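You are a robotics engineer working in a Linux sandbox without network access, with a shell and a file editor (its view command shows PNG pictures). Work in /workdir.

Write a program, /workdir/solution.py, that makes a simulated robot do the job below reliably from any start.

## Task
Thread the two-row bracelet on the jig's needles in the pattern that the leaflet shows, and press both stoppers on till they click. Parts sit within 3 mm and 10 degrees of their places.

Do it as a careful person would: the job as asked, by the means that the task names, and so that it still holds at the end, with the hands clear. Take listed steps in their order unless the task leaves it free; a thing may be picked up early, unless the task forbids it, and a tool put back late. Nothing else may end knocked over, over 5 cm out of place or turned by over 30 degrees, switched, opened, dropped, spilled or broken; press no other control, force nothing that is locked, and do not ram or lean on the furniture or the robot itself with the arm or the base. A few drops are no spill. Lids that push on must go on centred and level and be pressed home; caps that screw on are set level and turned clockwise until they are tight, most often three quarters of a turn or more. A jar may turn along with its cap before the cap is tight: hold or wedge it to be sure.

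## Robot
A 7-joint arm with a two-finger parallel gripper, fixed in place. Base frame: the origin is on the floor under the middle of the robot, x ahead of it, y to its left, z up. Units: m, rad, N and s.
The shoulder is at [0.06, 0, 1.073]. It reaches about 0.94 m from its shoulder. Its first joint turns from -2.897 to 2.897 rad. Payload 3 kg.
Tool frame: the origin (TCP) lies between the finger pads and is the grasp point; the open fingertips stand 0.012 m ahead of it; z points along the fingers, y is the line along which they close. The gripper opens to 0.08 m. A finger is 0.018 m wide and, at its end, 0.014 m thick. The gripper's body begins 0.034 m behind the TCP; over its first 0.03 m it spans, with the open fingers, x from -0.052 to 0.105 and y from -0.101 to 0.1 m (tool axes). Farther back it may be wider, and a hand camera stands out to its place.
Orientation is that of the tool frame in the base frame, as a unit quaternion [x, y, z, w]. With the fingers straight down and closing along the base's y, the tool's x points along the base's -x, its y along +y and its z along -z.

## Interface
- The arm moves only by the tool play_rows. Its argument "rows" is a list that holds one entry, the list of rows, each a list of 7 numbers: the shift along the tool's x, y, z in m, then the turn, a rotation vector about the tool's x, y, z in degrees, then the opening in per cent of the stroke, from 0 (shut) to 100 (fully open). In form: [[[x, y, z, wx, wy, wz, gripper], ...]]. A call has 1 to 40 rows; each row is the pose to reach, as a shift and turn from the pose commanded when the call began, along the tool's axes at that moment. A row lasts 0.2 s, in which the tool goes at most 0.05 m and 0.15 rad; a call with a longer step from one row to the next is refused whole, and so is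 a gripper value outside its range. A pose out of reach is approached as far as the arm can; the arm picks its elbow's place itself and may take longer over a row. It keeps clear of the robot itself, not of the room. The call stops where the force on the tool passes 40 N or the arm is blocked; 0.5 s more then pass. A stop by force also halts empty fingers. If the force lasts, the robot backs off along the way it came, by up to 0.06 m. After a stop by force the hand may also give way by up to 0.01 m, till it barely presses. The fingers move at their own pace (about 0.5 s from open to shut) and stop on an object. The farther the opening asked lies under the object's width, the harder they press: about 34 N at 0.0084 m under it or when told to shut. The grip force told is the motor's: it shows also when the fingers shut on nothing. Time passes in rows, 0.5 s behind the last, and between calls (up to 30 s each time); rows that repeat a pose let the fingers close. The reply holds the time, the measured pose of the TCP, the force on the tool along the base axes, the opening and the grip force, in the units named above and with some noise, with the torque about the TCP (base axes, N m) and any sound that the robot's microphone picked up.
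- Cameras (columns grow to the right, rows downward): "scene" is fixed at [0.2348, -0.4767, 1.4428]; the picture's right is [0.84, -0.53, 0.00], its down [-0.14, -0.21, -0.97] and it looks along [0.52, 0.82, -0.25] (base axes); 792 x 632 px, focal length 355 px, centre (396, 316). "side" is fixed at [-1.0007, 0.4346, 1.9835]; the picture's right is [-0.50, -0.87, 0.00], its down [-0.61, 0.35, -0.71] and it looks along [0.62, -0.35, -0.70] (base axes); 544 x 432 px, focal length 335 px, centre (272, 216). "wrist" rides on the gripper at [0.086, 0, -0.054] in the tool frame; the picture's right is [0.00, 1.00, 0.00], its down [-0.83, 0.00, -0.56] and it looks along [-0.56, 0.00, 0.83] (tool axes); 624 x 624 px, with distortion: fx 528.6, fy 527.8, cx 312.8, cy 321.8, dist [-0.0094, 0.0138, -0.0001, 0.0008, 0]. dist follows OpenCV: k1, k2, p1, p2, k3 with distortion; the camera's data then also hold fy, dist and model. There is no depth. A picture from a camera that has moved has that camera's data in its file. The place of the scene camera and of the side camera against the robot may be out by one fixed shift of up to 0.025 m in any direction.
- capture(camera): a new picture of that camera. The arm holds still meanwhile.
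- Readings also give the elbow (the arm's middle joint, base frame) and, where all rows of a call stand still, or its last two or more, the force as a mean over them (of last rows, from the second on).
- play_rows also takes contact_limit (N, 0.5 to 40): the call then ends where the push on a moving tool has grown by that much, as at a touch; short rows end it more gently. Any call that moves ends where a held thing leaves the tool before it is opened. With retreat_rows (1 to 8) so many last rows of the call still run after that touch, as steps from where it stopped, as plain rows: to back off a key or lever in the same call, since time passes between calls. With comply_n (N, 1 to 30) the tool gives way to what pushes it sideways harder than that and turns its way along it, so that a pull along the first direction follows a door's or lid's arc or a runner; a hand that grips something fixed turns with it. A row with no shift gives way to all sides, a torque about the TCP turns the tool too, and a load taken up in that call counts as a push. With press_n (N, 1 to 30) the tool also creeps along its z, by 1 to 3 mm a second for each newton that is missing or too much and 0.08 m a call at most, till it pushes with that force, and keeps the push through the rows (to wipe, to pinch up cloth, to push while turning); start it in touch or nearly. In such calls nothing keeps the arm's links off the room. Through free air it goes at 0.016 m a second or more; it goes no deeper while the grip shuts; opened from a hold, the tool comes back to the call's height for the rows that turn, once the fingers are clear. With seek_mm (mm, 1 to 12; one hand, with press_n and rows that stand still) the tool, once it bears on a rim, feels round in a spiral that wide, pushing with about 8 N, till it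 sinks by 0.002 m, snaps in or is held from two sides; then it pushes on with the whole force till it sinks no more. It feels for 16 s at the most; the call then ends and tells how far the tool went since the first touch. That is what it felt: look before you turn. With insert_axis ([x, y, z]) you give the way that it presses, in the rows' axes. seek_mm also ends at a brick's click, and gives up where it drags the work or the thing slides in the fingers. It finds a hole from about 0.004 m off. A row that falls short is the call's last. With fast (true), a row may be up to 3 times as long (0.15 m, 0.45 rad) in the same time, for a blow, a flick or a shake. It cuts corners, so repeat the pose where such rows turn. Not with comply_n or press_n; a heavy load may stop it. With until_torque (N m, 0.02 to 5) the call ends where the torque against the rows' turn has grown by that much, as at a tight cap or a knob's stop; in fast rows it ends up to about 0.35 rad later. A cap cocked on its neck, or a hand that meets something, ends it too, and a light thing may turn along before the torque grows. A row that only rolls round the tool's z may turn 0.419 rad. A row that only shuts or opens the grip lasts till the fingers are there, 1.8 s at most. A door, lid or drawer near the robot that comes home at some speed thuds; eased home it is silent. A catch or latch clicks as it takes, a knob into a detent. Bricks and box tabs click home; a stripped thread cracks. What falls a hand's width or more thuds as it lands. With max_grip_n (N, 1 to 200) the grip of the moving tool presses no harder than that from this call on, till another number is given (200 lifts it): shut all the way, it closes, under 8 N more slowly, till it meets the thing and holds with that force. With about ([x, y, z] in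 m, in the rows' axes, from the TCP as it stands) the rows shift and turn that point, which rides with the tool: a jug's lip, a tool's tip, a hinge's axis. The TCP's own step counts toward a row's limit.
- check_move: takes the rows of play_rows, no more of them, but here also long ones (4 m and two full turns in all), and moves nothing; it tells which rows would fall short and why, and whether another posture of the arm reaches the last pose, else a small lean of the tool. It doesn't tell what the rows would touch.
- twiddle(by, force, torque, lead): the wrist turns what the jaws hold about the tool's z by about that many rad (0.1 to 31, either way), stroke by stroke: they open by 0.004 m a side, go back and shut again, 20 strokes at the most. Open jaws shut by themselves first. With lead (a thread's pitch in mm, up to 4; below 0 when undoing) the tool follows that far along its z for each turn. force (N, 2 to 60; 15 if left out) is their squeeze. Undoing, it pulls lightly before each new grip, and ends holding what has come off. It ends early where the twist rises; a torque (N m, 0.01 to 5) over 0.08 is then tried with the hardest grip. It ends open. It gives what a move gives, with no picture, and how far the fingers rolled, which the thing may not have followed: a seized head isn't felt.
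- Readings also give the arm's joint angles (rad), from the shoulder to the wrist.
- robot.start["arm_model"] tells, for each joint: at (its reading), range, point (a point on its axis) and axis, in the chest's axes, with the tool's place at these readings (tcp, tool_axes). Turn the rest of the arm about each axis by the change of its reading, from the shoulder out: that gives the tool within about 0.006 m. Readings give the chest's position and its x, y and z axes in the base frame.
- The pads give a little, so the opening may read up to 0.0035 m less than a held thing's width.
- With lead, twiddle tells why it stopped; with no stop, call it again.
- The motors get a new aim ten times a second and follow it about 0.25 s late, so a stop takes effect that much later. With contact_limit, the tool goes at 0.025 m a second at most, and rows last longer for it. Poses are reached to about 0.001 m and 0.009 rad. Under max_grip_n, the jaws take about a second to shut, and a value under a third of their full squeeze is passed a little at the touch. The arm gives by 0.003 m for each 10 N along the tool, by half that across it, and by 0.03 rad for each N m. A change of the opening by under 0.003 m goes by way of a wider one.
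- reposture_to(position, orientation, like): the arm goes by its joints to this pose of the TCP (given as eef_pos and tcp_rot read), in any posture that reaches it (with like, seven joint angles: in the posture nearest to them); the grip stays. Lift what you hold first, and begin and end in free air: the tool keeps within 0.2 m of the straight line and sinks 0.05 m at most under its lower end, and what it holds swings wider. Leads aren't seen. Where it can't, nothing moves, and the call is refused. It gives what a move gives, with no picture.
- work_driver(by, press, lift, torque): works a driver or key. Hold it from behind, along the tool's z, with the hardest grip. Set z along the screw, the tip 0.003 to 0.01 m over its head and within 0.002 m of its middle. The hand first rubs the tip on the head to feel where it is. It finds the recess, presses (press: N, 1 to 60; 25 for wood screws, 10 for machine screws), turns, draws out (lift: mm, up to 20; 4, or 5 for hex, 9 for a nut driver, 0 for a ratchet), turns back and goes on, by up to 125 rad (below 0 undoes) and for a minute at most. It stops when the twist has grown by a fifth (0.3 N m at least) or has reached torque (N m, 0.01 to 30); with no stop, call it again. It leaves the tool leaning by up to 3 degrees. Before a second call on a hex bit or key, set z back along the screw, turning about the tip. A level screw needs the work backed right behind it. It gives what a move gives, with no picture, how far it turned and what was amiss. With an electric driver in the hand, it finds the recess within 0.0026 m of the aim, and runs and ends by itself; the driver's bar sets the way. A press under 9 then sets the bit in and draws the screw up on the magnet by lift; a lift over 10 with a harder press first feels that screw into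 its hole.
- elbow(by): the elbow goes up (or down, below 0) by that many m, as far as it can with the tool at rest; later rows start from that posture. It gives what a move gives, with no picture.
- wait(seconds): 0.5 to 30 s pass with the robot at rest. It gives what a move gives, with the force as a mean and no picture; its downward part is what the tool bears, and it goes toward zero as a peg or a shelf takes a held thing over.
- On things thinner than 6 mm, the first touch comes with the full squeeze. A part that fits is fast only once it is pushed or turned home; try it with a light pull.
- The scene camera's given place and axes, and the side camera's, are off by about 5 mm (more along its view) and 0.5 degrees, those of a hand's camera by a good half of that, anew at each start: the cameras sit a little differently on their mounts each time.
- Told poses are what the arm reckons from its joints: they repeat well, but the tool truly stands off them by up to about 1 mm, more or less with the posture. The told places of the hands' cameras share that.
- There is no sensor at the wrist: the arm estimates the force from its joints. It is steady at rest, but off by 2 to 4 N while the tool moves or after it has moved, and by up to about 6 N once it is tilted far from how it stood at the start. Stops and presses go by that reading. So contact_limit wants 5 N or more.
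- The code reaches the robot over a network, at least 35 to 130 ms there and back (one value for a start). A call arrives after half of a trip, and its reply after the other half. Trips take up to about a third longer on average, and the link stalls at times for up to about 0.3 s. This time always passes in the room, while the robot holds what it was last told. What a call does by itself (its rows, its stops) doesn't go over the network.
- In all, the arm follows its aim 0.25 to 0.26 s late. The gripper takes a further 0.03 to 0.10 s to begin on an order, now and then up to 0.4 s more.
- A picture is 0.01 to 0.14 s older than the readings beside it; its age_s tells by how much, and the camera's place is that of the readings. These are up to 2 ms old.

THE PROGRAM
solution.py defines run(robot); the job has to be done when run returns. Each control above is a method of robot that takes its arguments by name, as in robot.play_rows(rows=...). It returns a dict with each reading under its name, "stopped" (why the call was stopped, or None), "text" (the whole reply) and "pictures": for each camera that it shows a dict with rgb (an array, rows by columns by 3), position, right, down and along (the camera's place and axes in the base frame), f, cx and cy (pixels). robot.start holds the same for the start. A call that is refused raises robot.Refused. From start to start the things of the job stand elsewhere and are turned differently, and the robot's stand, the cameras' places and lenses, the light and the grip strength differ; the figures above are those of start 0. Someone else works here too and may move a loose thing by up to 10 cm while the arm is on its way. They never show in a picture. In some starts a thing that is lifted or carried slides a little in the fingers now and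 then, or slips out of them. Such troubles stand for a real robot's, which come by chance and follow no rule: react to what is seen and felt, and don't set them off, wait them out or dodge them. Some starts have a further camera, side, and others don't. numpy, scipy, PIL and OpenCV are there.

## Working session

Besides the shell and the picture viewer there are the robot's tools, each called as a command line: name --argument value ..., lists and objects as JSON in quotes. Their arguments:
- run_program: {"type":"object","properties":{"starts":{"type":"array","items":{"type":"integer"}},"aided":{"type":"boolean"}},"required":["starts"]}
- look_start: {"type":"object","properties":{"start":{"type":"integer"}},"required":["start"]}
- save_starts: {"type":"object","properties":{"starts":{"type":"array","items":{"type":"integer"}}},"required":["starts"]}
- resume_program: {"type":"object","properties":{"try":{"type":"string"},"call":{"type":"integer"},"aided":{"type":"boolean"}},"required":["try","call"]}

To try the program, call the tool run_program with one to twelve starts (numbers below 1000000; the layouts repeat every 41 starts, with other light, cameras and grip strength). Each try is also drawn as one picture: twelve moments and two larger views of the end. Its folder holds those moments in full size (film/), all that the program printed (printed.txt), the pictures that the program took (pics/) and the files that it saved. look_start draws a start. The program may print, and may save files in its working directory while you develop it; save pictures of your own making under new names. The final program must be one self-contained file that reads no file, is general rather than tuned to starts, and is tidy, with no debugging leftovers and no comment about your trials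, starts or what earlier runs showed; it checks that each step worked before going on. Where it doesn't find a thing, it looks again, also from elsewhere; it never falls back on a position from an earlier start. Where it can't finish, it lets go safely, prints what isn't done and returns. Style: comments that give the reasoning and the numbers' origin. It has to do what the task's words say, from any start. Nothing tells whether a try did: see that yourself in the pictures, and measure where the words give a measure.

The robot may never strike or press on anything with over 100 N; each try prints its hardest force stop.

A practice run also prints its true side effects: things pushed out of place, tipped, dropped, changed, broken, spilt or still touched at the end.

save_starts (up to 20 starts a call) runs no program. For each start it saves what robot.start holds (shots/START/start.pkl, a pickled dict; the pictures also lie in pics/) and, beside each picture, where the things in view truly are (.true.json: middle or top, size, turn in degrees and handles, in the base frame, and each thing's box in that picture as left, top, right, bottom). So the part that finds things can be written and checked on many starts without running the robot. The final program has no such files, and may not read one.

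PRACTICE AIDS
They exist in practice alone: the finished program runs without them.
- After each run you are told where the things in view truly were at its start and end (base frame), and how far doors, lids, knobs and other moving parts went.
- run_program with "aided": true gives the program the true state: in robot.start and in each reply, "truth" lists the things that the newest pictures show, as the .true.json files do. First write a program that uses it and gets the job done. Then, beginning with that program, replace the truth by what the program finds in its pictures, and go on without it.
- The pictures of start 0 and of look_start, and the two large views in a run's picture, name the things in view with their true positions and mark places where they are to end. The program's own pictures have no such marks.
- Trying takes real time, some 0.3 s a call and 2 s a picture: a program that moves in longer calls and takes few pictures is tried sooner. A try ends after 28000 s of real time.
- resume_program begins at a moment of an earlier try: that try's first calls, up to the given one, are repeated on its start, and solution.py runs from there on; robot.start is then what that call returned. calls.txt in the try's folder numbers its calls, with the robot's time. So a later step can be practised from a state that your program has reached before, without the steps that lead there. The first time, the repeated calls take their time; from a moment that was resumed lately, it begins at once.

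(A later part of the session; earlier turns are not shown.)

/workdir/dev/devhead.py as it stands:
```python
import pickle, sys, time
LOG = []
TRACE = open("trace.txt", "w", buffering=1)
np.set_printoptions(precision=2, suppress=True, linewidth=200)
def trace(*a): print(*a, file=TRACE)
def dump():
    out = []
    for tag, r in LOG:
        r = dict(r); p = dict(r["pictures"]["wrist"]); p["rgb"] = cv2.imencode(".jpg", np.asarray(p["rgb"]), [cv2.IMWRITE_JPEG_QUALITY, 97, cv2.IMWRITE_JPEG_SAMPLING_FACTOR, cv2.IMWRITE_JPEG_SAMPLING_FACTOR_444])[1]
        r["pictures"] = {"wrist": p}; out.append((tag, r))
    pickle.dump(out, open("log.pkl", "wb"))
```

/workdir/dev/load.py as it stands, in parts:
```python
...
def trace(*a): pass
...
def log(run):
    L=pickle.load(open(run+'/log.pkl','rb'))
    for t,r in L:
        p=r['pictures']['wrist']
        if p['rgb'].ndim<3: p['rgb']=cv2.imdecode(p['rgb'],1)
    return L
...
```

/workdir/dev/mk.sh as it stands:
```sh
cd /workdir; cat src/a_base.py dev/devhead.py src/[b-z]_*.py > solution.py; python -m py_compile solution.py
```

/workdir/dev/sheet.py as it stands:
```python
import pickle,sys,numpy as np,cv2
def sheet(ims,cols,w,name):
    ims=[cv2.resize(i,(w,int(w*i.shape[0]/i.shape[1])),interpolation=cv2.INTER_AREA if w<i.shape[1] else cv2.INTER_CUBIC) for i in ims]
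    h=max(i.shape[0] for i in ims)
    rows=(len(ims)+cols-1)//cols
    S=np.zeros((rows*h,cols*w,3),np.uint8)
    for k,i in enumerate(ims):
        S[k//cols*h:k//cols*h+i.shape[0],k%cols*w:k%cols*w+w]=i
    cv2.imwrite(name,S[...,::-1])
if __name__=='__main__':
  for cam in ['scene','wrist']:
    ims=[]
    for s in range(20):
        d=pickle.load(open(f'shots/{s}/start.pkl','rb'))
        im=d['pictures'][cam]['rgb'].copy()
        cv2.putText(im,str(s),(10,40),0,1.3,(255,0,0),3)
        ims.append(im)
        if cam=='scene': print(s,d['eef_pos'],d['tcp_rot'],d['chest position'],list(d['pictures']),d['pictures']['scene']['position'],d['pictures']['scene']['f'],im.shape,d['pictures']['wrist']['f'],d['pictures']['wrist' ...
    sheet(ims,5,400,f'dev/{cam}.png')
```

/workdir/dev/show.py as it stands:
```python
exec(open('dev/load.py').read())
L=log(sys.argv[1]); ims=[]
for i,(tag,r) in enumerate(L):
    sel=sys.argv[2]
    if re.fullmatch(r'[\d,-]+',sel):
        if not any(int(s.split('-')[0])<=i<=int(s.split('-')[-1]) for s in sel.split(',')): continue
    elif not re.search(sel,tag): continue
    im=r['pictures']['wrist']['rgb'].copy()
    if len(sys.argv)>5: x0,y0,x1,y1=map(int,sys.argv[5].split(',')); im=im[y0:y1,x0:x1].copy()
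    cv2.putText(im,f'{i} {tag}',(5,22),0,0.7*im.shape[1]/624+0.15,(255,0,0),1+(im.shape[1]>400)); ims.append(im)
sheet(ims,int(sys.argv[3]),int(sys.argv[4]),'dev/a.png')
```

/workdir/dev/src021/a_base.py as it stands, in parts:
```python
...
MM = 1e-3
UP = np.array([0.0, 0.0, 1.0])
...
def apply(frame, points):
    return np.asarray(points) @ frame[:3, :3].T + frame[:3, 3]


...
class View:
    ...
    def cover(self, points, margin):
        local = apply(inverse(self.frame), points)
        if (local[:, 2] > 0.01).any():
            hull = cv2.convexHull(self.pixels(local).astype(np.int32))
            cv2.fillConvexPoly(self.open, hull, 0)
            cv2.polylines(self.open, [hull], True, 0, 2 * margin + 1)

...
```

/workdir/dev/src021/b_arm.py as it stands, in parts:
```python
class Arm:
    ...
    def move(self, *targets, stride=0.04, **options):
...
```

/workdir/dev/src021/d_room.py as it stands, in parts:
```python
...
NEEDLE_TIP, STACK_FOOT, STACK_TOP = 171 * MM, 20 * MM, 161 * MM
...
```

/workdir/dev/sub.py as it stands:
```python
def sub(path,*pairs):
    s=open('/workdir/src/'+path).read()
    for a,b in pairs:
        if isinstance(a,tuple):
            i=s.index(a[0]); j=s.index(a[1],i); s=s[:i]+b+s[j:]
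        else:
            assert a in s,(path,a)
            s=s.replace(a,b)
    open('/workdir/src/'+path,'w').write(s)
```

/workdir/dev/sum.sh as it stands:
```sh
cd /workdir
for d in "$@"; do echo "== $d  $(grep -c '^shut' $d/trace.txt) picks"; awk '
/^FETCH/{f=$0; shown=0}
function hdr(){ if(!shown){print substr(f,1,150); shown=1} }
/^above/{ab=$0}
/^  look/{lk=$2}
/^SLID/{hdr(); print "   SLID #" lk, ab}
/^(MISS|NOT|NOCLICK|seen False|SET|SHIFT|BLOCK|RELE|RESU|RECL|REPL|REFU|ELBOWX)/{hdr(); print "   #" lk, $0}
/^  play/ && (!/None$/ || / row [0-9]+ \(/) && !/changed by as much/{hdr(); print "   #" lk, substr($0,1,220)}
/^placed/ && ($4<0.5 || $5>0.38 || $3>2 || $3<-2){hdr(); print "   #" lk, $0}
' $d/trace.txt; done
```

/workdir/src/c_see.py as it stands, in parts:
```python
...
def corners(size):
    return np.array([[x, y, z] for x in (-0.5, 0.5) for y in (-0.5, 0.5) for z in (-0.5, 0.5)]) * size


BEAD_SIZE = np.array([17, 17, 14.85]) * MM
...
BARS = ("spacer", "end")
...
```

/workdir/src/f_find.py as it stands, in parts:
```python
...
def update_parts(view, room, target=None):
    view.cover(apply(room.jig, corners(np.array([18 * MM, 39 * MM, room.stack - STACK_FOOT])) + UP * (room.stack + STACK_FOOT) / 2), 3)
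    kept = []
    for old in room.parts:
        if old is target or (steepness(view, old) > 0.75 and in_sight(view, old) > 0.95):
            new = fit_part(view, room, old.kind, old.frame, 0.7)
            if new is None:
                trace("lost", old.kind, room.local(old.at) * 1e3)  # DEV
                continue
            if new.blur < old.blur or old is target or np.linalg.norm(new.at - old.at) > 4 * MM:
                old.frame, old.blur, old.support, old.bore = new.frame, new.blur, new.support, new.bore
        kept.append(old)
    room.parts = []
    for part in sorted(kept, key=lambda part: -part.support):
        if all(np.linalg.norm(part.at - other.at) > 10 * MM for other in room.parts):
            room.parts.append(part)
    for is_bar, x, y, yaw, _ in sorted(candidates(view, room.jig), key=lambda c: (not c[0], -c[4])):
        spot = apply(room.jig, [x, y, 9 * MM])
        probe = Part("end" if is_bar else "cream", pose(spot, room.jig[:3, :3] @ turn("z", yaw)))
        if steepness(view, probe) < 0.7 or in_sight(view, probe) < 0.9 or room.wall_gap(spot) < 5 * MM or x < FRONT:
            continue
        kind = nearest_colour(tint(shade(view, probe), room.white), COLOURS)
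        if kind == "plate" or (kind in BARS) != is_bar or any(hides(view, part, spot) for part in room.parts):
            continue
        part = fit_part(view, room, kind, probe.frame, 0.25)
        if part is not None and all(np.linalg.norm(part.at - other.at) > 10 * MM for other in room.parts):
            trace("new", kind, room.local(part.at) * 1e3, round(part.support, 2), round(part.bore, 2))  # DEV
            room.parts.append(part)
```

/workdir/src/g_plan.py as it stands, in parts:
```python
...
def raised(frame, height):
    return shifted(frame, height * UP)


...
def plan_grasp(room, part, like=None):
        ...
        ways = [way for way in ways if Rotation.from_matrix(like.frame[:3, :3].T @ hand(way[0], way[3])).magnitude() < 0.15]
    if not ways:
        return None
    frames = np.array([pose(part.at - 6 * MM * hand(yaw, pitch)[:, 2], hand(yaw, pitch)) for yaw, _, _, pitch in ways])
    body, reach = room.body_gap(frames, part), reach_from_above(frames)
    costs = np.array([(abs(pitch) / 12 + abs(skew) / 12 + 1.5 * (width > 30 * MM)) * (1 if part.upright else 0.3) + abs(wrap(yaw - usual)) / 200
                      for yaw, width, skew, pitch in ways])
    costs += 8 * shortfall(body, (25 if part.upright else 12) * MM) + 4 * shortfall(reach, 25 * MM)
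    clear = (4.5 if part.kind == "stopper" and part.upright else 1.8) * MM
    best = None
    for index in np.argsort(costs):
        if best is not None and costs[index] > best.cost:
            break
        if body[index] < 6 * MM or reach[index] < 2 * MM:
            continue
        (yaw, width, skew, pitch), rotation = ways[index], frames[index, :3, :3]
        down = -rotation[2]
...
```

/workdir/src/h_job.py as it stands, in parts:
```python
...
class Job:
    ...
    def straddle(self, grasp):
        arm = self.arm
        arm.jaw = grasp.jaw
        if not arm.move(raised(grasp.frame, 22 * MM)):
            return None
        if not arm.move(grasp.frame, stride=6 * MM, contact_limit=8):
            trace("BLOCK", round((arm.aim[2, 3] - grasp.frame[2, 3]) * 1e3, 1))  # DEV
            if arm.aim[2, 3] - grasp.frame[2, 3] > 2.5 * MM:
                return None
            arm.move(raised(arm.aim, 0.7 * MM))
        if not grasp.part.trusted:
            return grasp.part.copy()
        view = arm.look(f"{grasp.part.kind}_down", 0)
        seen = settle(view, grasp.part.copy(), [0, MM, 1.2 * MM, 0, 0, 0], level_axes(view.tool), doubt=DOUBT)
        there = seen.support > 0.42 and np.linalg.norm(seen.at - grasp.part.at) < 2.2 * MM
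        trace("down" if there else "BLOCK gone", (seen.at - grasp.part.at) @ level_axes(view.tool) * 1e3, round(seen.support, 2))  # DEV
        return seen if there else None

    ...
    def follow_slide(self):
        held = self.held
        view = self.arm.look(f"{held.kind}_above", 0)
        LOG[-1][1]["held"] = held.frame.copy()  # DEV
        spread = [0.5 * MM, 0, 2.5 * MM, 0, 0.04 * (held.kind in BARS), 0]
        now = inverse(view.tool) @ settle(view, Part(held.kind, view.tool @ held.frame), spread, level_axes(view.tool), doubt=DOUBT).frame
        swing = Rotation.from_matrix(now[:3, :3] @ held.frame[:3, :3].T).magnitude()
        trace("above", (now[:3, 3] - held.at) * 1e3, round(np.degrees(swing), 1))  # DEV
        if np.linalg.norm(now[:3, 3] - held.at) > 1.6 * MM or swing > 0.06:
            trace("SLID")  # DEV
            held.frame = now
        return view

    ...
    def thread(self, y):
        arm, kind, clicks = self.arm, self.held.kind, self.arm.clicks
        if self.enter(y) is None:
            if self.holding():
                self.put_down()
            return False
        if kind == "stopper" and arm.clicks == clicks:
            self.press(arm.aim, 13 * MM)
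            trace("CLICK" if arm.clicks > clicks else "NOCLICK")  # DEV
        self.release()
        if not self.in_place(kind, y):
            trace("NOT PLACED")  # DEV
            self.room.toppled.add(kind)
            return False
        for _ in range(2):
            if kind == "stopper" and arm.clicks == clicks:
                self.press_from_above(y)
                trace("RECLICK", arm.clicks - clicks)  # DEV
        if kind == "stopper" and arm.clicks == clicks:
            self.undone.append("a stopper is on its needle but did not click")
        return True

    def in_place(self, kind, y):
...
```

```bash
cd /workdir && cat > dev/h.py <<'E'
exec(open('dev/load.py').read())
for run in sorted(glob.glob('runs/01[89]*')+glob.glob('runs/02*')):
    try: L=pickle.load(open(run+'/log.pkl','rb'))
    except Exception: continue
    if 'jig' not in L[0][1]: continue
    j=L[0][1]['jig']
    ds=[float(l.split('[')[1].split(']')[0].split()[2]) for l in open(run+'/trace.txt') if l.startswith('down')]
    print(run, round(j[2,3]*1e3,2), 'fix', (L[-1][1]['fix'][:3,3]*1e3).round(1), 'down z', np.round(np.mean(ds),2) if ds else None, np.round(np.std(ds),2) if ds else None, np.round(np.max(ds),2) if ds else None)
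E
python dev/h.py
```

```text
runs/018_start0 740.48 fix [ 2.1 -0.5  4.5] down z None None None
runs/018_start11 740.46 fix [-1.  -2.2 -9.1] down z None None None
runs/018_start13 740.23 fix [-1.8  0.2  5.3] down z None None None
runs/018_start15 741.23 fix [-0.7 -3.5  1.1] down z None None None
runs/018_start19 740.55 fix [-1.  -0.6 -7.1] down z None None None
runs/018_start3 740.35 fix [ 1.5 -1.4  2.6] down z None None None
runs/018_start7 740.03 fix [-0.9 -1.3  6.1] down z None None None
runs/018_start9 739.48 fix [0.6 0.1 4.7] down z None None None
runs/020_start1 740.32 fix [ 0.5  1.7 -0.3] down z None None None
runs/020_start11 740.37 fix [-0.9 -1.4 -8.8] down z None None None
runs/020_start13 740.75 fix [-1.8  1.1  5. ] down z None None None
runs/020_start15 741.08 fix [-1.3 -3.5  1.2] down z None None None
runs/021_start2 740.56 fix [-3.5 -2.   0.2] down z 0.04 0.17 0.33
runs/021_start4 740.5 fix [-0.2 -1.1 -2. ] down z -0.12 0.28 0.3
runs/022_start5 739.14 fix [-0.4 -1.9 -0.5] down z -0.23 0.45 0.64
runs/022_start6 740.34 fix [ 1.5 -0.5 -3.1] down z -0.23 0.29 0.47
```

```bash
cd /workdir && python - <<'E'
exec(open('dev/sub.py').read())
sub('h_job.py',
("if not arm.move(grasp.frame, stride=6 * MM, contact_limit=8):","if not arm.move(*[raised(grasp.frame, height * MM) for height in (4, 2, 1, 0)], stride=6 * MM, contact_limit=8):"),
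("            arm.move(raised(arm.aim, 0.7 * MM))\n        if not grasp.part.trusted:","            arm.move(raised(arm.aim, MM))\n        if not grasp.part.trusted:"),
("        if not self.in_place(kind, y):\n","        if not self.in_place(kind, y) and (kind != \"stopper\" or arm.clicks == clicks):\n"),
)
sub('g_plan.py',("else 1.8) * MM","else 2.1) * MM"))
sub('f_find.py',
("    view.cover(apply(room.jig, corners(np.array([18 * MM, 39 * MM, room.stack - STACK_FOOT])) + UP * (room.stack + STACK_FOOT) / 2), 3)\n",
 "    top = room.stack + BEAD_SIZE[2]\n    view.cover(apply(room.jig, corners(np.array([18 * MM, 39 * MM, top - STACK_FOOT])) + UP * (top + STACK_FOOT) / 2), 3)\n"))
E
sh dev/mk.sh
```

```text
(no output)
```

run_program --starts '[2,4,8,10,12,14]' --aided true

```text
start 2: the program ran to its end; ended at 677 s after 488 calls; force stops 0; side effects: none; picture: runs/023_start2/film.png
truly, at the start (base frame, m): end bar middle [0.519, 0.338, 0.749], turned 5.0 degrees; teal barrel bead middle [0.257, 0.453, 0.747], turned -123.0 degrees; cream barrel bead middle [0.108, 0.473, 0.747], turned 88.0 degrees; spacer bar middle [0.301, 0.375, 0.744], turned 50.0 degrees; cream barrel bead middle [0.301, 0.643, 0.747], turned -51.0 degrees; orange barrel bead middle [-0.039, 0.641, 0.747], turned 176.0 degrees; spacer bar middle [0.312, 0.284, 0.744], turned -169.0 degrees; orange barrel bead middle [0.223, 0.541, 0.751], turned -96.0 degrees; teal barrel bead middle [0.023, 0.724, 0.747], turned -42.0 degrees; teal barrel bead middle [0.134, 0.834, 0.747], turned -147.0 degrees; orange barrel bead middle [0.023, 0.568, 0.747], turned 128.0 degrees; spacer bar middle [0.582, 0.311, 0.748], turned 117.0 degrees; orange barrel bead middle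 [0.217, 0.411, 0.747], turned -44.0 degrees; cream barrel bead middle [0.32, 0.581, 0.747], turned -87.0 degrees; spacer bar middle [0.662, 0.379, 0.744], turned 128.0 degrees; cream barrel bead middle [0.167, 0.716, 0.751], turned 55.0 degrees
truly, at the end (base frame, m): end bar middle [0.356, 0.456, 0.765], turned -44.0 degrees; teal barrel bead middle [0.363, 0.449, 0.823], turned -91.0 degrees; cream barrel bead middle [0.363, 0.449, 0.777], turned 87.0 degrees; spacer bar middle [0.355, 0.456, 0.811], turned 135.0 degrees; cream barrel bead middle [0.349, 0.463, 0.8], turned 23.0 degrees; orange barrel bead middle [0.349, 0.463, 0.823], turned 174.0 degrees; spacer bar middle [0.356, 0.455, 0.789], turned 136.0 degrees; orange barrel bead middle [0.362, 0.449, 0.8], turned -96.0 degrees; teal barrel bead middle [0.349, 0.463, 0.777], turned -42.0 degrees; teal barrel bead middle [0.363, 0.449, 0.883], turned -103.0 degrees; orange barrel bead middle [0.363, 0.449, 0.838], turned 128.0 degrees; spacer bar middle [0.356, 0.456, 0.872], turned 135.0 degrees; orange barrel bead middle [0.349, 0.463, 0.861], turned -49.0 degrees; cream barrel bead middle [0.348, 0.463, 0.883], turned -87.0 degrees; spacer bar middle [0.356, 0.456, 0.849], turned -46.0 degrees; cream barrel bead middle [0.363, 0.449, 0.861], turned 140.0 degrees
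The bracelet is threaded and both stoppers have clicked.

start 4: the program ran to its end; ended at 655 s after 483 calls; force stops 0; side effects: none; picture: runs/023_start4/film.png
truly, at the start (base frame, m): end bar middle [0.396, 0.324, 0.745], turned 85.0 degrees; teal barrel bead middle [0.175, 0.408, 0.747], turned 4.0 degrees; cream barrel bead middle [0.342, 0.475, 0.747], turned -30.0 degrees; spacer bar middle [0.519, 0.263, 0.748], turned 64.0 degrees; cream barrel bead middle [0.074, 0.523, 0.747], turned 78.0 degrees; orange barrel bead middle [0.281, 0.742, 0.747], turned -69.0 degrees; spacer bar middle [0.699, 0.314, 0.744], turned 98.0 degrees; orange barrel bead middle [0.009, 0.605, 0.747], turned -45.0 degrees; teal barrel bead middle [0.114, 0.722, 0.747], turned -41.0 degrees; teal barrel bead middle [0.331, 0.315, 0.747], turned 133.0 degrees; orange barrel bead middle [0.356, 0.61, 0.747], turned -10.0 degrees; spacer bar middle [0.629, 0.339, 0.744], turned -141.0 degrees; orange barrel bead middle [0.208, 0.588, 0.751], turned 139.0 degrees; cream barrel bead middle [0.028, 0.654, 0.747], turned 144.0 degrees; spacer bar middle [0.291, 0.373, 0.744], turned -139.0 degrees; cream barrel bead middle [0.224, 0.39, 0.747], turned -106.0 degrees
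truly, at the end (base frame, m): end bar middle [0.407, 0.406, 0.896], turned 135.0 degrees; teal barrel bead middle [0.399, 0.413, 0.777], turned 5.0 degrees; cream barrel bead middle [0.399, 0.413, 0.883], turned -69.0 degrees; spacer bar middle [0.405, 0.405, 0.872], turned -44.0 degrees; cream barrel bead middle [0.399, 0.413, 0.8], turned 78.0 degrees; orange barrel bead middle [0.399, 0.413, 0.861], turned 21.0 degrees; spacer bar middle [0.406, 0.407, 0.789], turned 135.0 degrees; orange barrel bead middle [0.398, 0.413, 0.823], turned -45.0 degrees; teal barrel bead middle [0.413, 0.399, 0.823], turned -31.0 degrees; teal barrel bead middle [0.399, 0.413, 0.838], turned 173.0 degrees; orange barrel bead middle [0.413, 0.399, 0.838], turned 50.0 degrees; spacer bar middle [0.406, 0.406, 0.849], turned -45.0 degrees; orange barrel bead middle [0.413, 0.399, 0.8], turned 139.0 degrees; cream barrel bead middle [0.413, 0.399, 0.777], turned 144.0 degrees; spacer bar middle [0.406, 0.406, 0.811], turned -44.0 degrees; cream barrel bead middle [0.413, 0.399, 0.861], turned -96.0 degrees
The bracelet is threaded and both stoppers have clicked.

start 8: the program ran to its end; ended at 753 s after 532 calls; force stops 0; side effects: none; picture: runs/023_start8/film.png
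truly, at the start (base frame, m): end bar middle [0.523, 0.388, 0.745], turned -152.0 degrees; teal barrel bead middle [-0.001, 0.487, 0.747], turned -82.0 degrees; cream barrel bead middle [0.006, 0.63, 0.751], turned -130.0 degrees; spacer bar middle [0.208, 0.397, 0.744], turned 133.0 degrees; cream barrel bead middle [0.248, 0.327, 0.747], turned -125.0 degrees; orange barrel bead middle [0.173, 0.476, 0.747], turned 162.0 degrees; spacer bar middle [0.147, 0.33, 0.744], turned 179.0 degrees; orange barrel bead middle [0.089, 0.42, 0.747], turned 40.0 degrees; teal barrel bead middle [0.043, 0.841, 0.747], turned 178.0 degrees; teal barrel bead middle [0.203, 0.284, 0.747], turned -90.0 degrees; orange barrel bead middle [0.206, 0.662, 0.747], turned 124.0 degrees; spacer bar middle [0.478, 0.216, 0.748], turned -10.0 degrees; orange barrel bead middle [0.077, 0.501, 0.751], turned 88.0 degrees; cream barrel bead middle [-0.112, 0.709, 0.747], turned 39.0 degrees; spacer bar middle [0.504, 0.159, 0.748], turned 165.0 degrees; cream barrel bead middle [0.144, 0.394, 0.747], turned 40.0 degrees
truly, at the end (base frame, m): end bar middle [0.256, 0.455, 0.896], turned -45.0 degrees; teal barrel bead middle [0.249, 0.463, 0.777], turned -81.0 degrees; cream barrel bead middle [0.264, 0.448, 0.777], turned -130.0 degrees; spacer bar middle [0.255, 0.455, 0.872], turned 135.0 degrees; cream barrel bead middle [0.263, 0.448, 0.861], turned -120.0 degrees; orange barrel bead middle [0.263, 0.449, 0.838], turned 168.0 degrees; spacer bar middle [0.255, 0.456, 0.849], turned 135.0 degrees; orange barrel bead middle [0.263, 0.449, 0.8], turned 40.0 degrees; teal barrel bead middle [0.262, 0.449, 0.883], turned -132.0 degrees; teal barrel bead middle [0.263, 0.449, 0.823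], turned -90.0 degrees; orange barrel bead middle [0.248, 0.463, 0.823], turned -176.0 degrees; spacer bar middle [0.255, 0.455, 0.789], turned -44.0 degrees; orange barrel bead middle [0.249, 0.462, 0.861], turned 153.0 degrees; cream barrel bead middle [0.249, 0.463, 0.8], turned 38.0 degrees; spacer bar middle [0.256, 0.457, 0.811], turned 135.0 degrees; cream barrel bead middle [0.249, 0.462, 0.883], turned 10.0 degrees
The bracelet is threaded and both stoppers have clicked.

start 10: the program ran to its end; ended at 701 s after 498 calls; force stops 0; side effects: none; picture: runs/023_start10/film.png
truly, at the start (base frame, m): end bar middle [0.577, -0.27, 0.749], turned 107.0 degrees; teal barrel bead middle [0.459, 0.055, 0.747], turned -150.0 degrees; cream barrel bead middle [0.457, 0.359, 0.751], turned -108.0 degrees; spacer bar middle [0.56, -0.213, 0.748], turned -28.0 degrees; cream barrel bead middle [0.583, 0.333, 0.751], turned -39.0 degrees; orange barrel bead middle [0.403, 0.415, 0.747], turned -104.0 degrees; spacer bar middle [0.518, -0.081, 0.744], turned -113.0 degrees; orange barrel bead middle [0.496, 0.176, 0.751], turned 42.0 degrees; teal barrel bead middle [0.507, 0.11, 0.747], turned -147.0 degrees; teal barrel bead middle [0.632, 0.449, 0.747], turned 114.0 degrees; orange barrel bead middle [0.557, 0.124, 0.747], turned 41.0 degrees; spacer bar middle [0.453, -0.051, 0.744], turned 39.0 degrees; orange barrel bead middle [0.638, 0.262, 0.747], turned -180.0 degrees; cream barrel bead middle [0.432, 0.46, 0.747], turned 87.0 degrees; spacer bar middle [0.386, 0.056, 0.744], turned -27.0 degrees; cream barrel bead middle [0.406, 0.155, 0.747], turned 154.0 degrees
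truly, at the end (base frame, m): end bar middle [0.538, 0.036, 0.765], turned 89.0 degrees; teal barrel bead middle [0.539, 0.045, 0.838], turned -55.0 degrees; cream barrel bead middle [0.539, 0.025, 0.861], turned -150.0 degrees; spacer bar middle [0.539, 0.035, 0.811], turned -90.0 degrees; cream barrel bead middle [0.539, 0.045, 0.883], turned 32.0 degrees; orange barrel bead middle [0.538, 0.025, 0.8], turned -168.0 degrees; spacer bar middle [0.538, 0.035, 0.872], turned 90.0 degrees; orange barrel bead middle [0.539, 0.025, 0.838], turned 43.0 degrees; teal barrel bead middle [0.539, 0.025, 0.883], turned 9.0 degrees; teal barrel bead middle [0.539, 0.025, 0.823], turned 159.0 degrees; orange barrel bead middle [0.539, 0.045, 0.861], turned 13.0 degrees; spacer bar middle [0.539, 0.035, 0.789], turned 90.0 degrees; orange barrel bead middle [0.538, 0.045, 0.823], turned -113.0 degrees; cream barrel bead middle [0.539, 0.026, 0.777], turned 87.0 degrees; spacer bar middle [0.539, 0.036, 0.849], turned -89.0 degrees; teal barrel bead middle [0.539, 0.046, 0.777], turned -131.0 degrees
The bracelet is threaded and both stoppers have clicked.

start 12: the program ran to its end; ended at 707 s after 504 calls; force stops 0; side effects: none; picture: runs/023_start12/film.png
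truly, at the start (base frame, m): end bar middle [0.674, -0.27, 0.745], turned 81.0 degrees; teal barrel bead middle [0.569, 0.136, 0.747], turned 107.0 degrees; spacer bar middle [0.417, -0.067, 0.744], turned 5.0 degrees; cream barrel bead middle [0.673, 0.343, 0.747], turned -112.0 degrees; orange barrel bead middle [0.656, 0.246, 0.747], turned 172.0 degrees; spacer bar middle [0.443, 0.079, 0.744], turned 146.0 degrees; orange barrel bead middle [0.492, 0.112, 0.747], turned -114.0 degrees; teal barrel bead middle [0.395, 0.273, 0.747], turned -107.0 degrees; orange barrel bead middle [0.698, 0.317, 0.747], turned -46.0 degrees; spacer bar middle [0.56, -0.255, 0.748], turned -52.0 degrees; orange barrel bead middle [0.415, 0.12, 0.747], turned -152.0 degrees; cream barrel bead middle [0.411, 0.175, 0.747], turned -106.0 degrees; spacer bar middle [0.459, -0.009, 0.744], turned 167.0 degrees; cream barrel bead middle [0.561, 0.212, 0.751], turned 158.0 degrees; teal barrel bead middle [0.381, 0.224, 0.747], turned -126.0 degrees; end bar middle [0.392, -0.022, 0.745], turned 35.0 degrees
truly, at the end (base frame, m): end bar middle [0.538, 0.035, 0.896], turned -90.0 degrees; teal barrel bead middle [0.538, 0.025, 0.883], turned 92.0 degrees; cream barrel bead middle [0.538, 0.025, 0.777], turned -39.0 degrees; spacer bar middle [0.538, 0.035, 0.811], turned 90.0 degrees; cream barrel bead middle [0.538, 0.045, 0.8], turned -108.0 degrees; orange barrel bead middle [0.538, 0.026, 0.838], turned -123.0 degrees; spacer bar middle [0.539, 0.035, 0.849], turned -91.0 degrees; orange barrel bead middle [0.539, 0.045, 0.861], turned -111.0 degrees; teal barrel bead middle [0.539, 0.025, 0.823], turned -94.0 degrees; teal barrel bead middle [0.538, 0.045, 0.838], turned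 -53.0 degrees; orange barrel bead middle [0.538, 0.045, 0.823], turned -47.0 degrees; spacer bar middle [0.538, 0.035, 0.789], turned -88.0 degrees; orange barrel bead middle [0.538, 0.025, 0.8], turned -155.0 degrees; cream barrel bead middle [0.538, 0.025, 0.861], turned -16.0 degrees; spacer bar middle [0.539, 0.035, 0.872], turned 90.0 degrees; cream barrel bead middle [0.538, 0.046, 0.883], turned 157.0 degrees
The bracelet is threaded and both stoppers have clicked.

start 14: the program ran to its end; ended at 659 s after 483 calls; force stops 0; side effects: none; picture: runs/023_start14/film.png
truly, at the start (base frame, m): end bar middle [0.667, -0.214, 0.749], turned -3.0 degrees; teal barrel bead middle [0.582, 0.137, 0.747], turned 83.0 degrees; cream barrel bead middle [0.556, 0.326, 0.751], turned -123.0 degrees; spacer bar middle [0.581, -0.341, 0.748], turned 68.0 degrees; cream barrel bead middle [0.468, 0.485, 0.747], turned -137.0 degrees; orange barrel bead middle [0.46, 0.441, 0.747], turned 64.0 degrees; spacer bar middle [0.636, -0.361, 0.748], turned 129.0 degrees; orange barrel bead middle [0.66, 0.443, 0.747], turned -160.0 degrees; teal barrel bead middle [0.58, 0.482, 0.747], turned 1.0 degrees; teal barrel bead middle [0.525, -0.055, 0.747], turned 139.0 degrees; orange barrel bead middle [0.515, 0.192, 0.751], turned 180.0 degrees; spacer bar middle [0.485, 0.114, 0.744], turned 9.0 degrees; orange barrel bead middle [0.643, 0.48, 0.747], turned -66.0 degrees; cream barrel bead middle [0.551, 0.218, 0.751], turned 75.0 degrees; spacer bar middle [0.671, -0.087, 0.744], turned 130.0 degrees; cream barrel bead middle [0.619, 0.183, 0.751], turned -173.0 degrees
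truly, at the end (base frame, m): end bar middle [0.609, 0.035, 0.765], turned 90.0 degrees; teal barrel bead middle [0.609, 0.045, 0.838], turned 103.0 degrees; cream barrel bead middle [0.609, 0.046, 0.8], turned -123.0 degrees; spacer bar middle [0.609, 0.036, 0.789], turned 89.0 degrees; cream barrel bead middle [0.61, 0.026, 0.861], turned -137.0 degrees; orange barrel bead middle [0.609, 0.026, 0.8], turned 65.0 degrees; spacer bar middle [0.61, 0.036, 0.811], turned 90.0 degrees; orange barrel bead middle [0.609, 0.026, 0.838], turned -156.0 degrees; teal barrel bead middle [0.609, 0.045, 0.777], turned 26.0 degrees; teal barrel bead middle [0.609, 0.026, 0.823], turned 139.0 degrees; orange barrel bead middle [0.61, 0.046, 0.861], turned -120.0 degrees; spacer bar middle [0.61, 0.036, 0.849], turned 90.0 degrees; orange barrel bead middle [0.609, 0.046, 0.823], turned -36.0 degrees; cream barrel bead middle [0.61, 0.026, 0.777], turned 73.0 degrees; spacer bar middle [0.609, 0.036, 0.872], turned 90.0 degrees; cream barrel bead middle [0.61, 0.046, 0.883], turned -172.0 degrees
The bracelet is threaded and both stoppers have clicked.
```

```bash
cd /workdir && sh dev/sum.sh runs/023_*
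```

```text
== runs/023_start10  20 picks
FETCH spacer [ -21.14 -116.3     4.  ] yaw=-23 pitch=0 skew=0 w=12 aside=0.0 lift=0 slack=6.0 gap=11.5 body=35 reach=127 cost=0.2
   #33 BLOCK gone [-0.    0.06 -0.58] 0.06
FETCH spacer [-86.07 -85.2    4.  ] yaw=-51 pitch=0 skew=0 w=12 aside=0.0 lift=0 slack=6.0 gap=26.2 body=35 reach=98 cost=0.3
   SLID #37 above [0.04 0.   1.64] 0.3
FETCH orange [100.21 226.75   7.43] yaw=-65 pitch=0 skew=0 w=17 aside=0.0 lift=0 slack=6.0 gap=5.7 body=27 reach=116 cost=0.3
   SLID #57 above [ 0.14 -0.    2.06] 0.0
FETCH orange [18.79 88.69  7.43] yaw=30 pitch=24 skew=0 w=17 aside=-1.5 lift=0 slack=6.0 gap=5.8 body=23 reach=126 cost=2.4
   SLID #82 above [-1.4  -0.    0.98] 0.0
FETCH cream [-79.49 323.74  11.43] yaw=65 pitch=0 skew=0 w=17 aside=0.0 lift=0 slack=6.0 gap=5.8 body=32 reach=92 cost=0.3
   #88 RESURVEY spacer
== runs/023_start12  21 picks
FETCH end [ 136.18 -305.38    5.  ] yaw=-9 pitch=0 skew=0 w=14 aside=0.0 lift=0 slack=6.0 gap=26.0 body=19 reach=101 cost=0.6
   #104   play 16 [538.2  34.4 933.7] [ 305.4 -136.3    8.3] [0.2, 1.9, 4.0] 0.0 572.4   stopped in row 7: the held thing left the tool; the commanded pose is now the measured one
   #104 RELEASED by itself end
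   #104 RESURVEY end
== runs/023_start14  20 picks
FETCH end [  58.13 -250.06    9.  ] yaw=-92 pitch=0 skew=0 w=14 aside=0.0 lift=0 slack=6.0 gap=9.4 body=40 reach=132 cost=0.5
   #18 BLOCK gone [-0.   -0.64 -0.37] 0.08
FETCH end [  58.02 -249.82    9.  ] yaw=-93 pitch=0 skew=0 w=14 aside=0.0 lift=0 slack=6.0 gap=9.3 body=40 reach=132 cost=0.5
   #19 seen False [  58.02 -249.82    9.  ] 0.95 0.96 True
FETCH end [  40.29 -328.06    9.  ] yaw=-88 pitch=0 skew=0 w=14 aside=0.0 lift=0 slack=6.0 gap=21.7 body=37 reach=135 cost=0.4
   SLID #23 above [0.04 0.   2.23] 0.4
== runs/023_start2  20 picks
FETCH cream [ 48.54 317.08  11.43] yaw=-85 pitch=0 skew=0 w=17 aside=0.0 lift=0 slack=6.0 gap=4.9 body=31 reach=72 cost=0.4
   #87 SHIFT spacer [  59.57 -262.14    8.  ] [-30.   0.   0.]
== runs/023_start4  20 picks
FETCH orange [151.35 326.01   7.43] yaw=-30 pitch=0 skew=0 w=17 aside=0.0 lift=0 slack=6.0 gap=30.9 body=29 reach=20 cost=0.3
   #69 BLOCK gone [-0.    0.26 -0.07] 0.04
== runs/023_start8  21 picks
FETCH teal [-0.42 92.91  7.43] yaw=45 pitch=24 skew=0 w=17 aside=-1.5 lift=0 slack=6.0 gap=5.4 body=23 reach=125 cost=2.5
   SLID #72 above [-1.98 -0.01  2.66] 0.0
FETCH cream [-96.37 -85.04   7.43] yaw=-5 pitch=0 skew=0 w=17 aside=0.0 lift=0 slack=6.0 gap=26.2 body=25 reach=79 cost=0.0
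   SLID #92 above [ 1.26  0.   -1.05] 0.0
FETCH stopper [-139.63 -203.58    7.  ] yaw=5 pitch=0 skew=0 w=14 aside=0.0 lift=0 slack=6.0 gap=4.9 body=34 reach=23 cost=0.2
   #116   play 13 [248.4 462.4 935.2] [196.6 128.2 -18.4] [0.2, 2.9, -2.7] 0.0 633.2   stopped in row 7: the held thing left the tool; the commanded pose is now the measured one
   #116 RELEASED by itself stopper
FETCH stopper [-190.57 -269.85    7.  ] yaw=0 pitch=-25 skew=0 w=14 aside=1.5 lift=0 slack=6.0 gap=953.0 body=11 reach=36 cost=1.0
   #122 SET DOWN stopper [   3.62 -314.13   19.15] 0.0
FETCH stopper [   1.11 -317.33   11.  ] yaw=153 pitch=42 skew=0 w=14 aside=-4.5 lift=0 slack=6.0 gap=956.1 body=12 reach=58 cost=2.7
   #124 SET DOWN stopper [  -4.94 -286.84   19.94] 0.0
```

View /workdir/runs/023_start8/film.png

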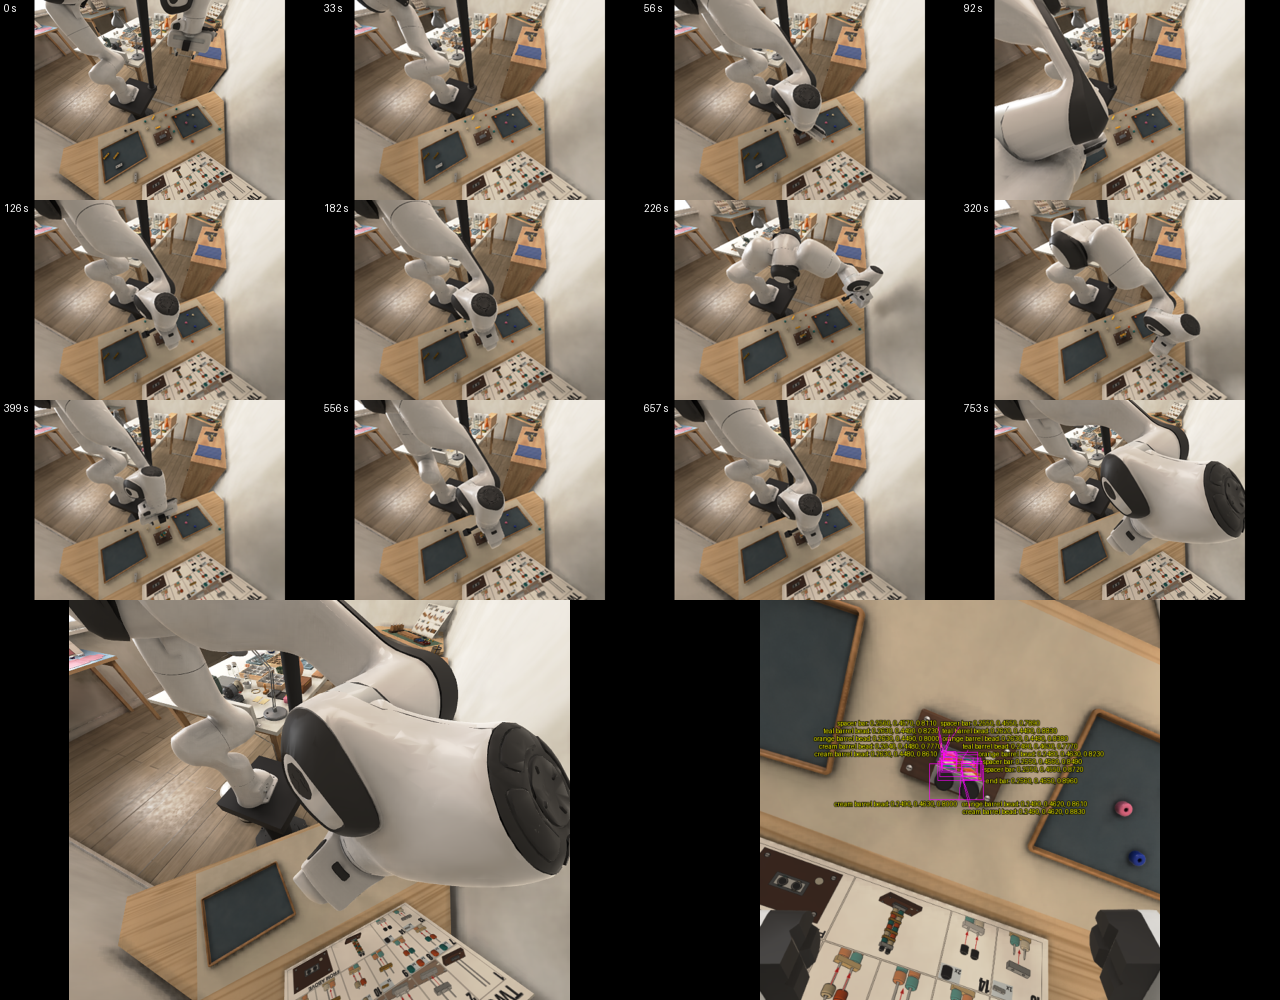

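```bash
cd /workdir && awk '/RELEASED by itself/{f=1} f' runs/023_start8/trace.txt | grep -v "^  play" | cut -c1-170 | head -60; python dev/show.py runs/023_start8 116-131 4 300
```

```text
RELEASED by itself stopper
FETCH stopper [-149.44 -244.24    7.  ] yaw=0 pitch=0 skew=0 w=14 aside=0.0 lift=0 slack=6.0 gap=17.5 body=38 reach=19 cost=0.4
  look 117 stopper_look
toppled? stopper 0.99 0.0 0
toppled? stopper 0.89 0.69 180
new stopper [-190.57 -269.85    7.  ] 0.89 0.69
seen True [-149.16 -244.16    7.  ] 0.99 0.0 True
plan yaw=0 pitch=0 skew=0 w=14 aside=0.0 lift=0 slack=6.0 gap=13.5 body=47 reach=19 cost=0.4
  look 118 stopper_down
down [-0.    0.01 -0.33] 0.98
  look 119 stopper_shut
shut [-0.12  0.06  8.93] moved [0.   0.   0.93] 0.96 0.0
  look 120 stopper_above
above [ 0.39  0.   -0.27] 0.0
CLICK
  look 121 stopper_front
placed stopper 1.1 0.98 0.02
FETCH stopper [-190.57 -269.85    7.  ] yaw=0 pitch=-25 skew=0 w=14 aside=1.5 lift=0 slack=6.0 gap=953.0 body=11 reach=36 cost=1.0
  look 122 stopper_look
toppled? stopper 0.98 0.6 180
seen True [-190.8  -269.83    7.  ] 0.98 0.6 False
plan yaw=0 pitch=-25 skew=0 w=14 aside=1.5 lift=0 slack=6.0 gap=953.0 body=11 reach=36 cost=1.0
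SET DOWN stopper [   3.62 -314.13   19.15] 0.0
FETCH stopper [   0.34 -320.72   11.  ] yaw=0 pitch=0 skew=0 w=14 aside=0.0 lift=0 slack=6.0 gap=954.5 body=42 reach=98 cost=0.1
  look 123 stopper_look
toppled? stopper 0.9 0.0 90
seen True [   1.11 -317.33   11.  ] 0.9 0.0 False
plan REPLAN
FETCH stopper [   1.11 -317.33   11.  ] yaw=153 pitch=42 skew=0 w=14 aside=-4.5 lift=0 slack=6.0 gap=956.1 body=12 reach=58 cost=2.7
  look 124 stopper_look
toppled? stopper 0.8 0.0 90
seen True [   0.87 -317.29   11.  ] 0.8 0.0 False
plan yaw=153 pitch=42 skew=0 w=14 aside=-4.5 lift=0 slack=6.0 gap=956.1 body=12 reach=58 cost=2.7
SET DOWN stopper [  -4.94 -286.84   19.94] 0.0
FETCH stopper [   1.13 -280.63   11.  ] yaw=0 pitch=0 skew=0 w=14 aside=0.0 lift=0 slack=6.0 gap=954.5 body=42 reach=103 cost=0.1
  look 125 stopper_look
toppled? stopper 0.92 0.0 0
seen True [  -1.15 -282.61   11.  ] 0.92 0.0 True
plan yaw=0 pitch=0 skew=0 w=14 aside=0.0 lift=0 slack=6.0 gap=954.5 body=51 reach=103 cost=0.1
  look 126 stopper_down
down [-0.   -0.02 -0.37] 0.94
  look 127 stopper_shut
shut [0.14 0.06 9.21] moved [0.   0.   0.75] 0.84 0.0
  look 128 stopper_above
above [ 0.26  0.   -0.15] 0.0
CLICK
  look 129 stopper_front
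placed stopper 1.1 0.97 0.04
```

```bash
cd /workdir && python - <<'E'
exec(open('dev/sub.py').read())
sub('h_job.py',
("spread = [0.5 * MM, 0, 2.5 * MM, 0, 0.04 * (held.kind in BARS), 0]","spread = [0, 0, 2.5 * MM, 0, 0.04 * (held.kind in BARS), 0]"),
("> 1.6 * MM or swing","> 1.3 * MM or swing"))
E
sh dev/mk.sh
```

```text
(no output)
```

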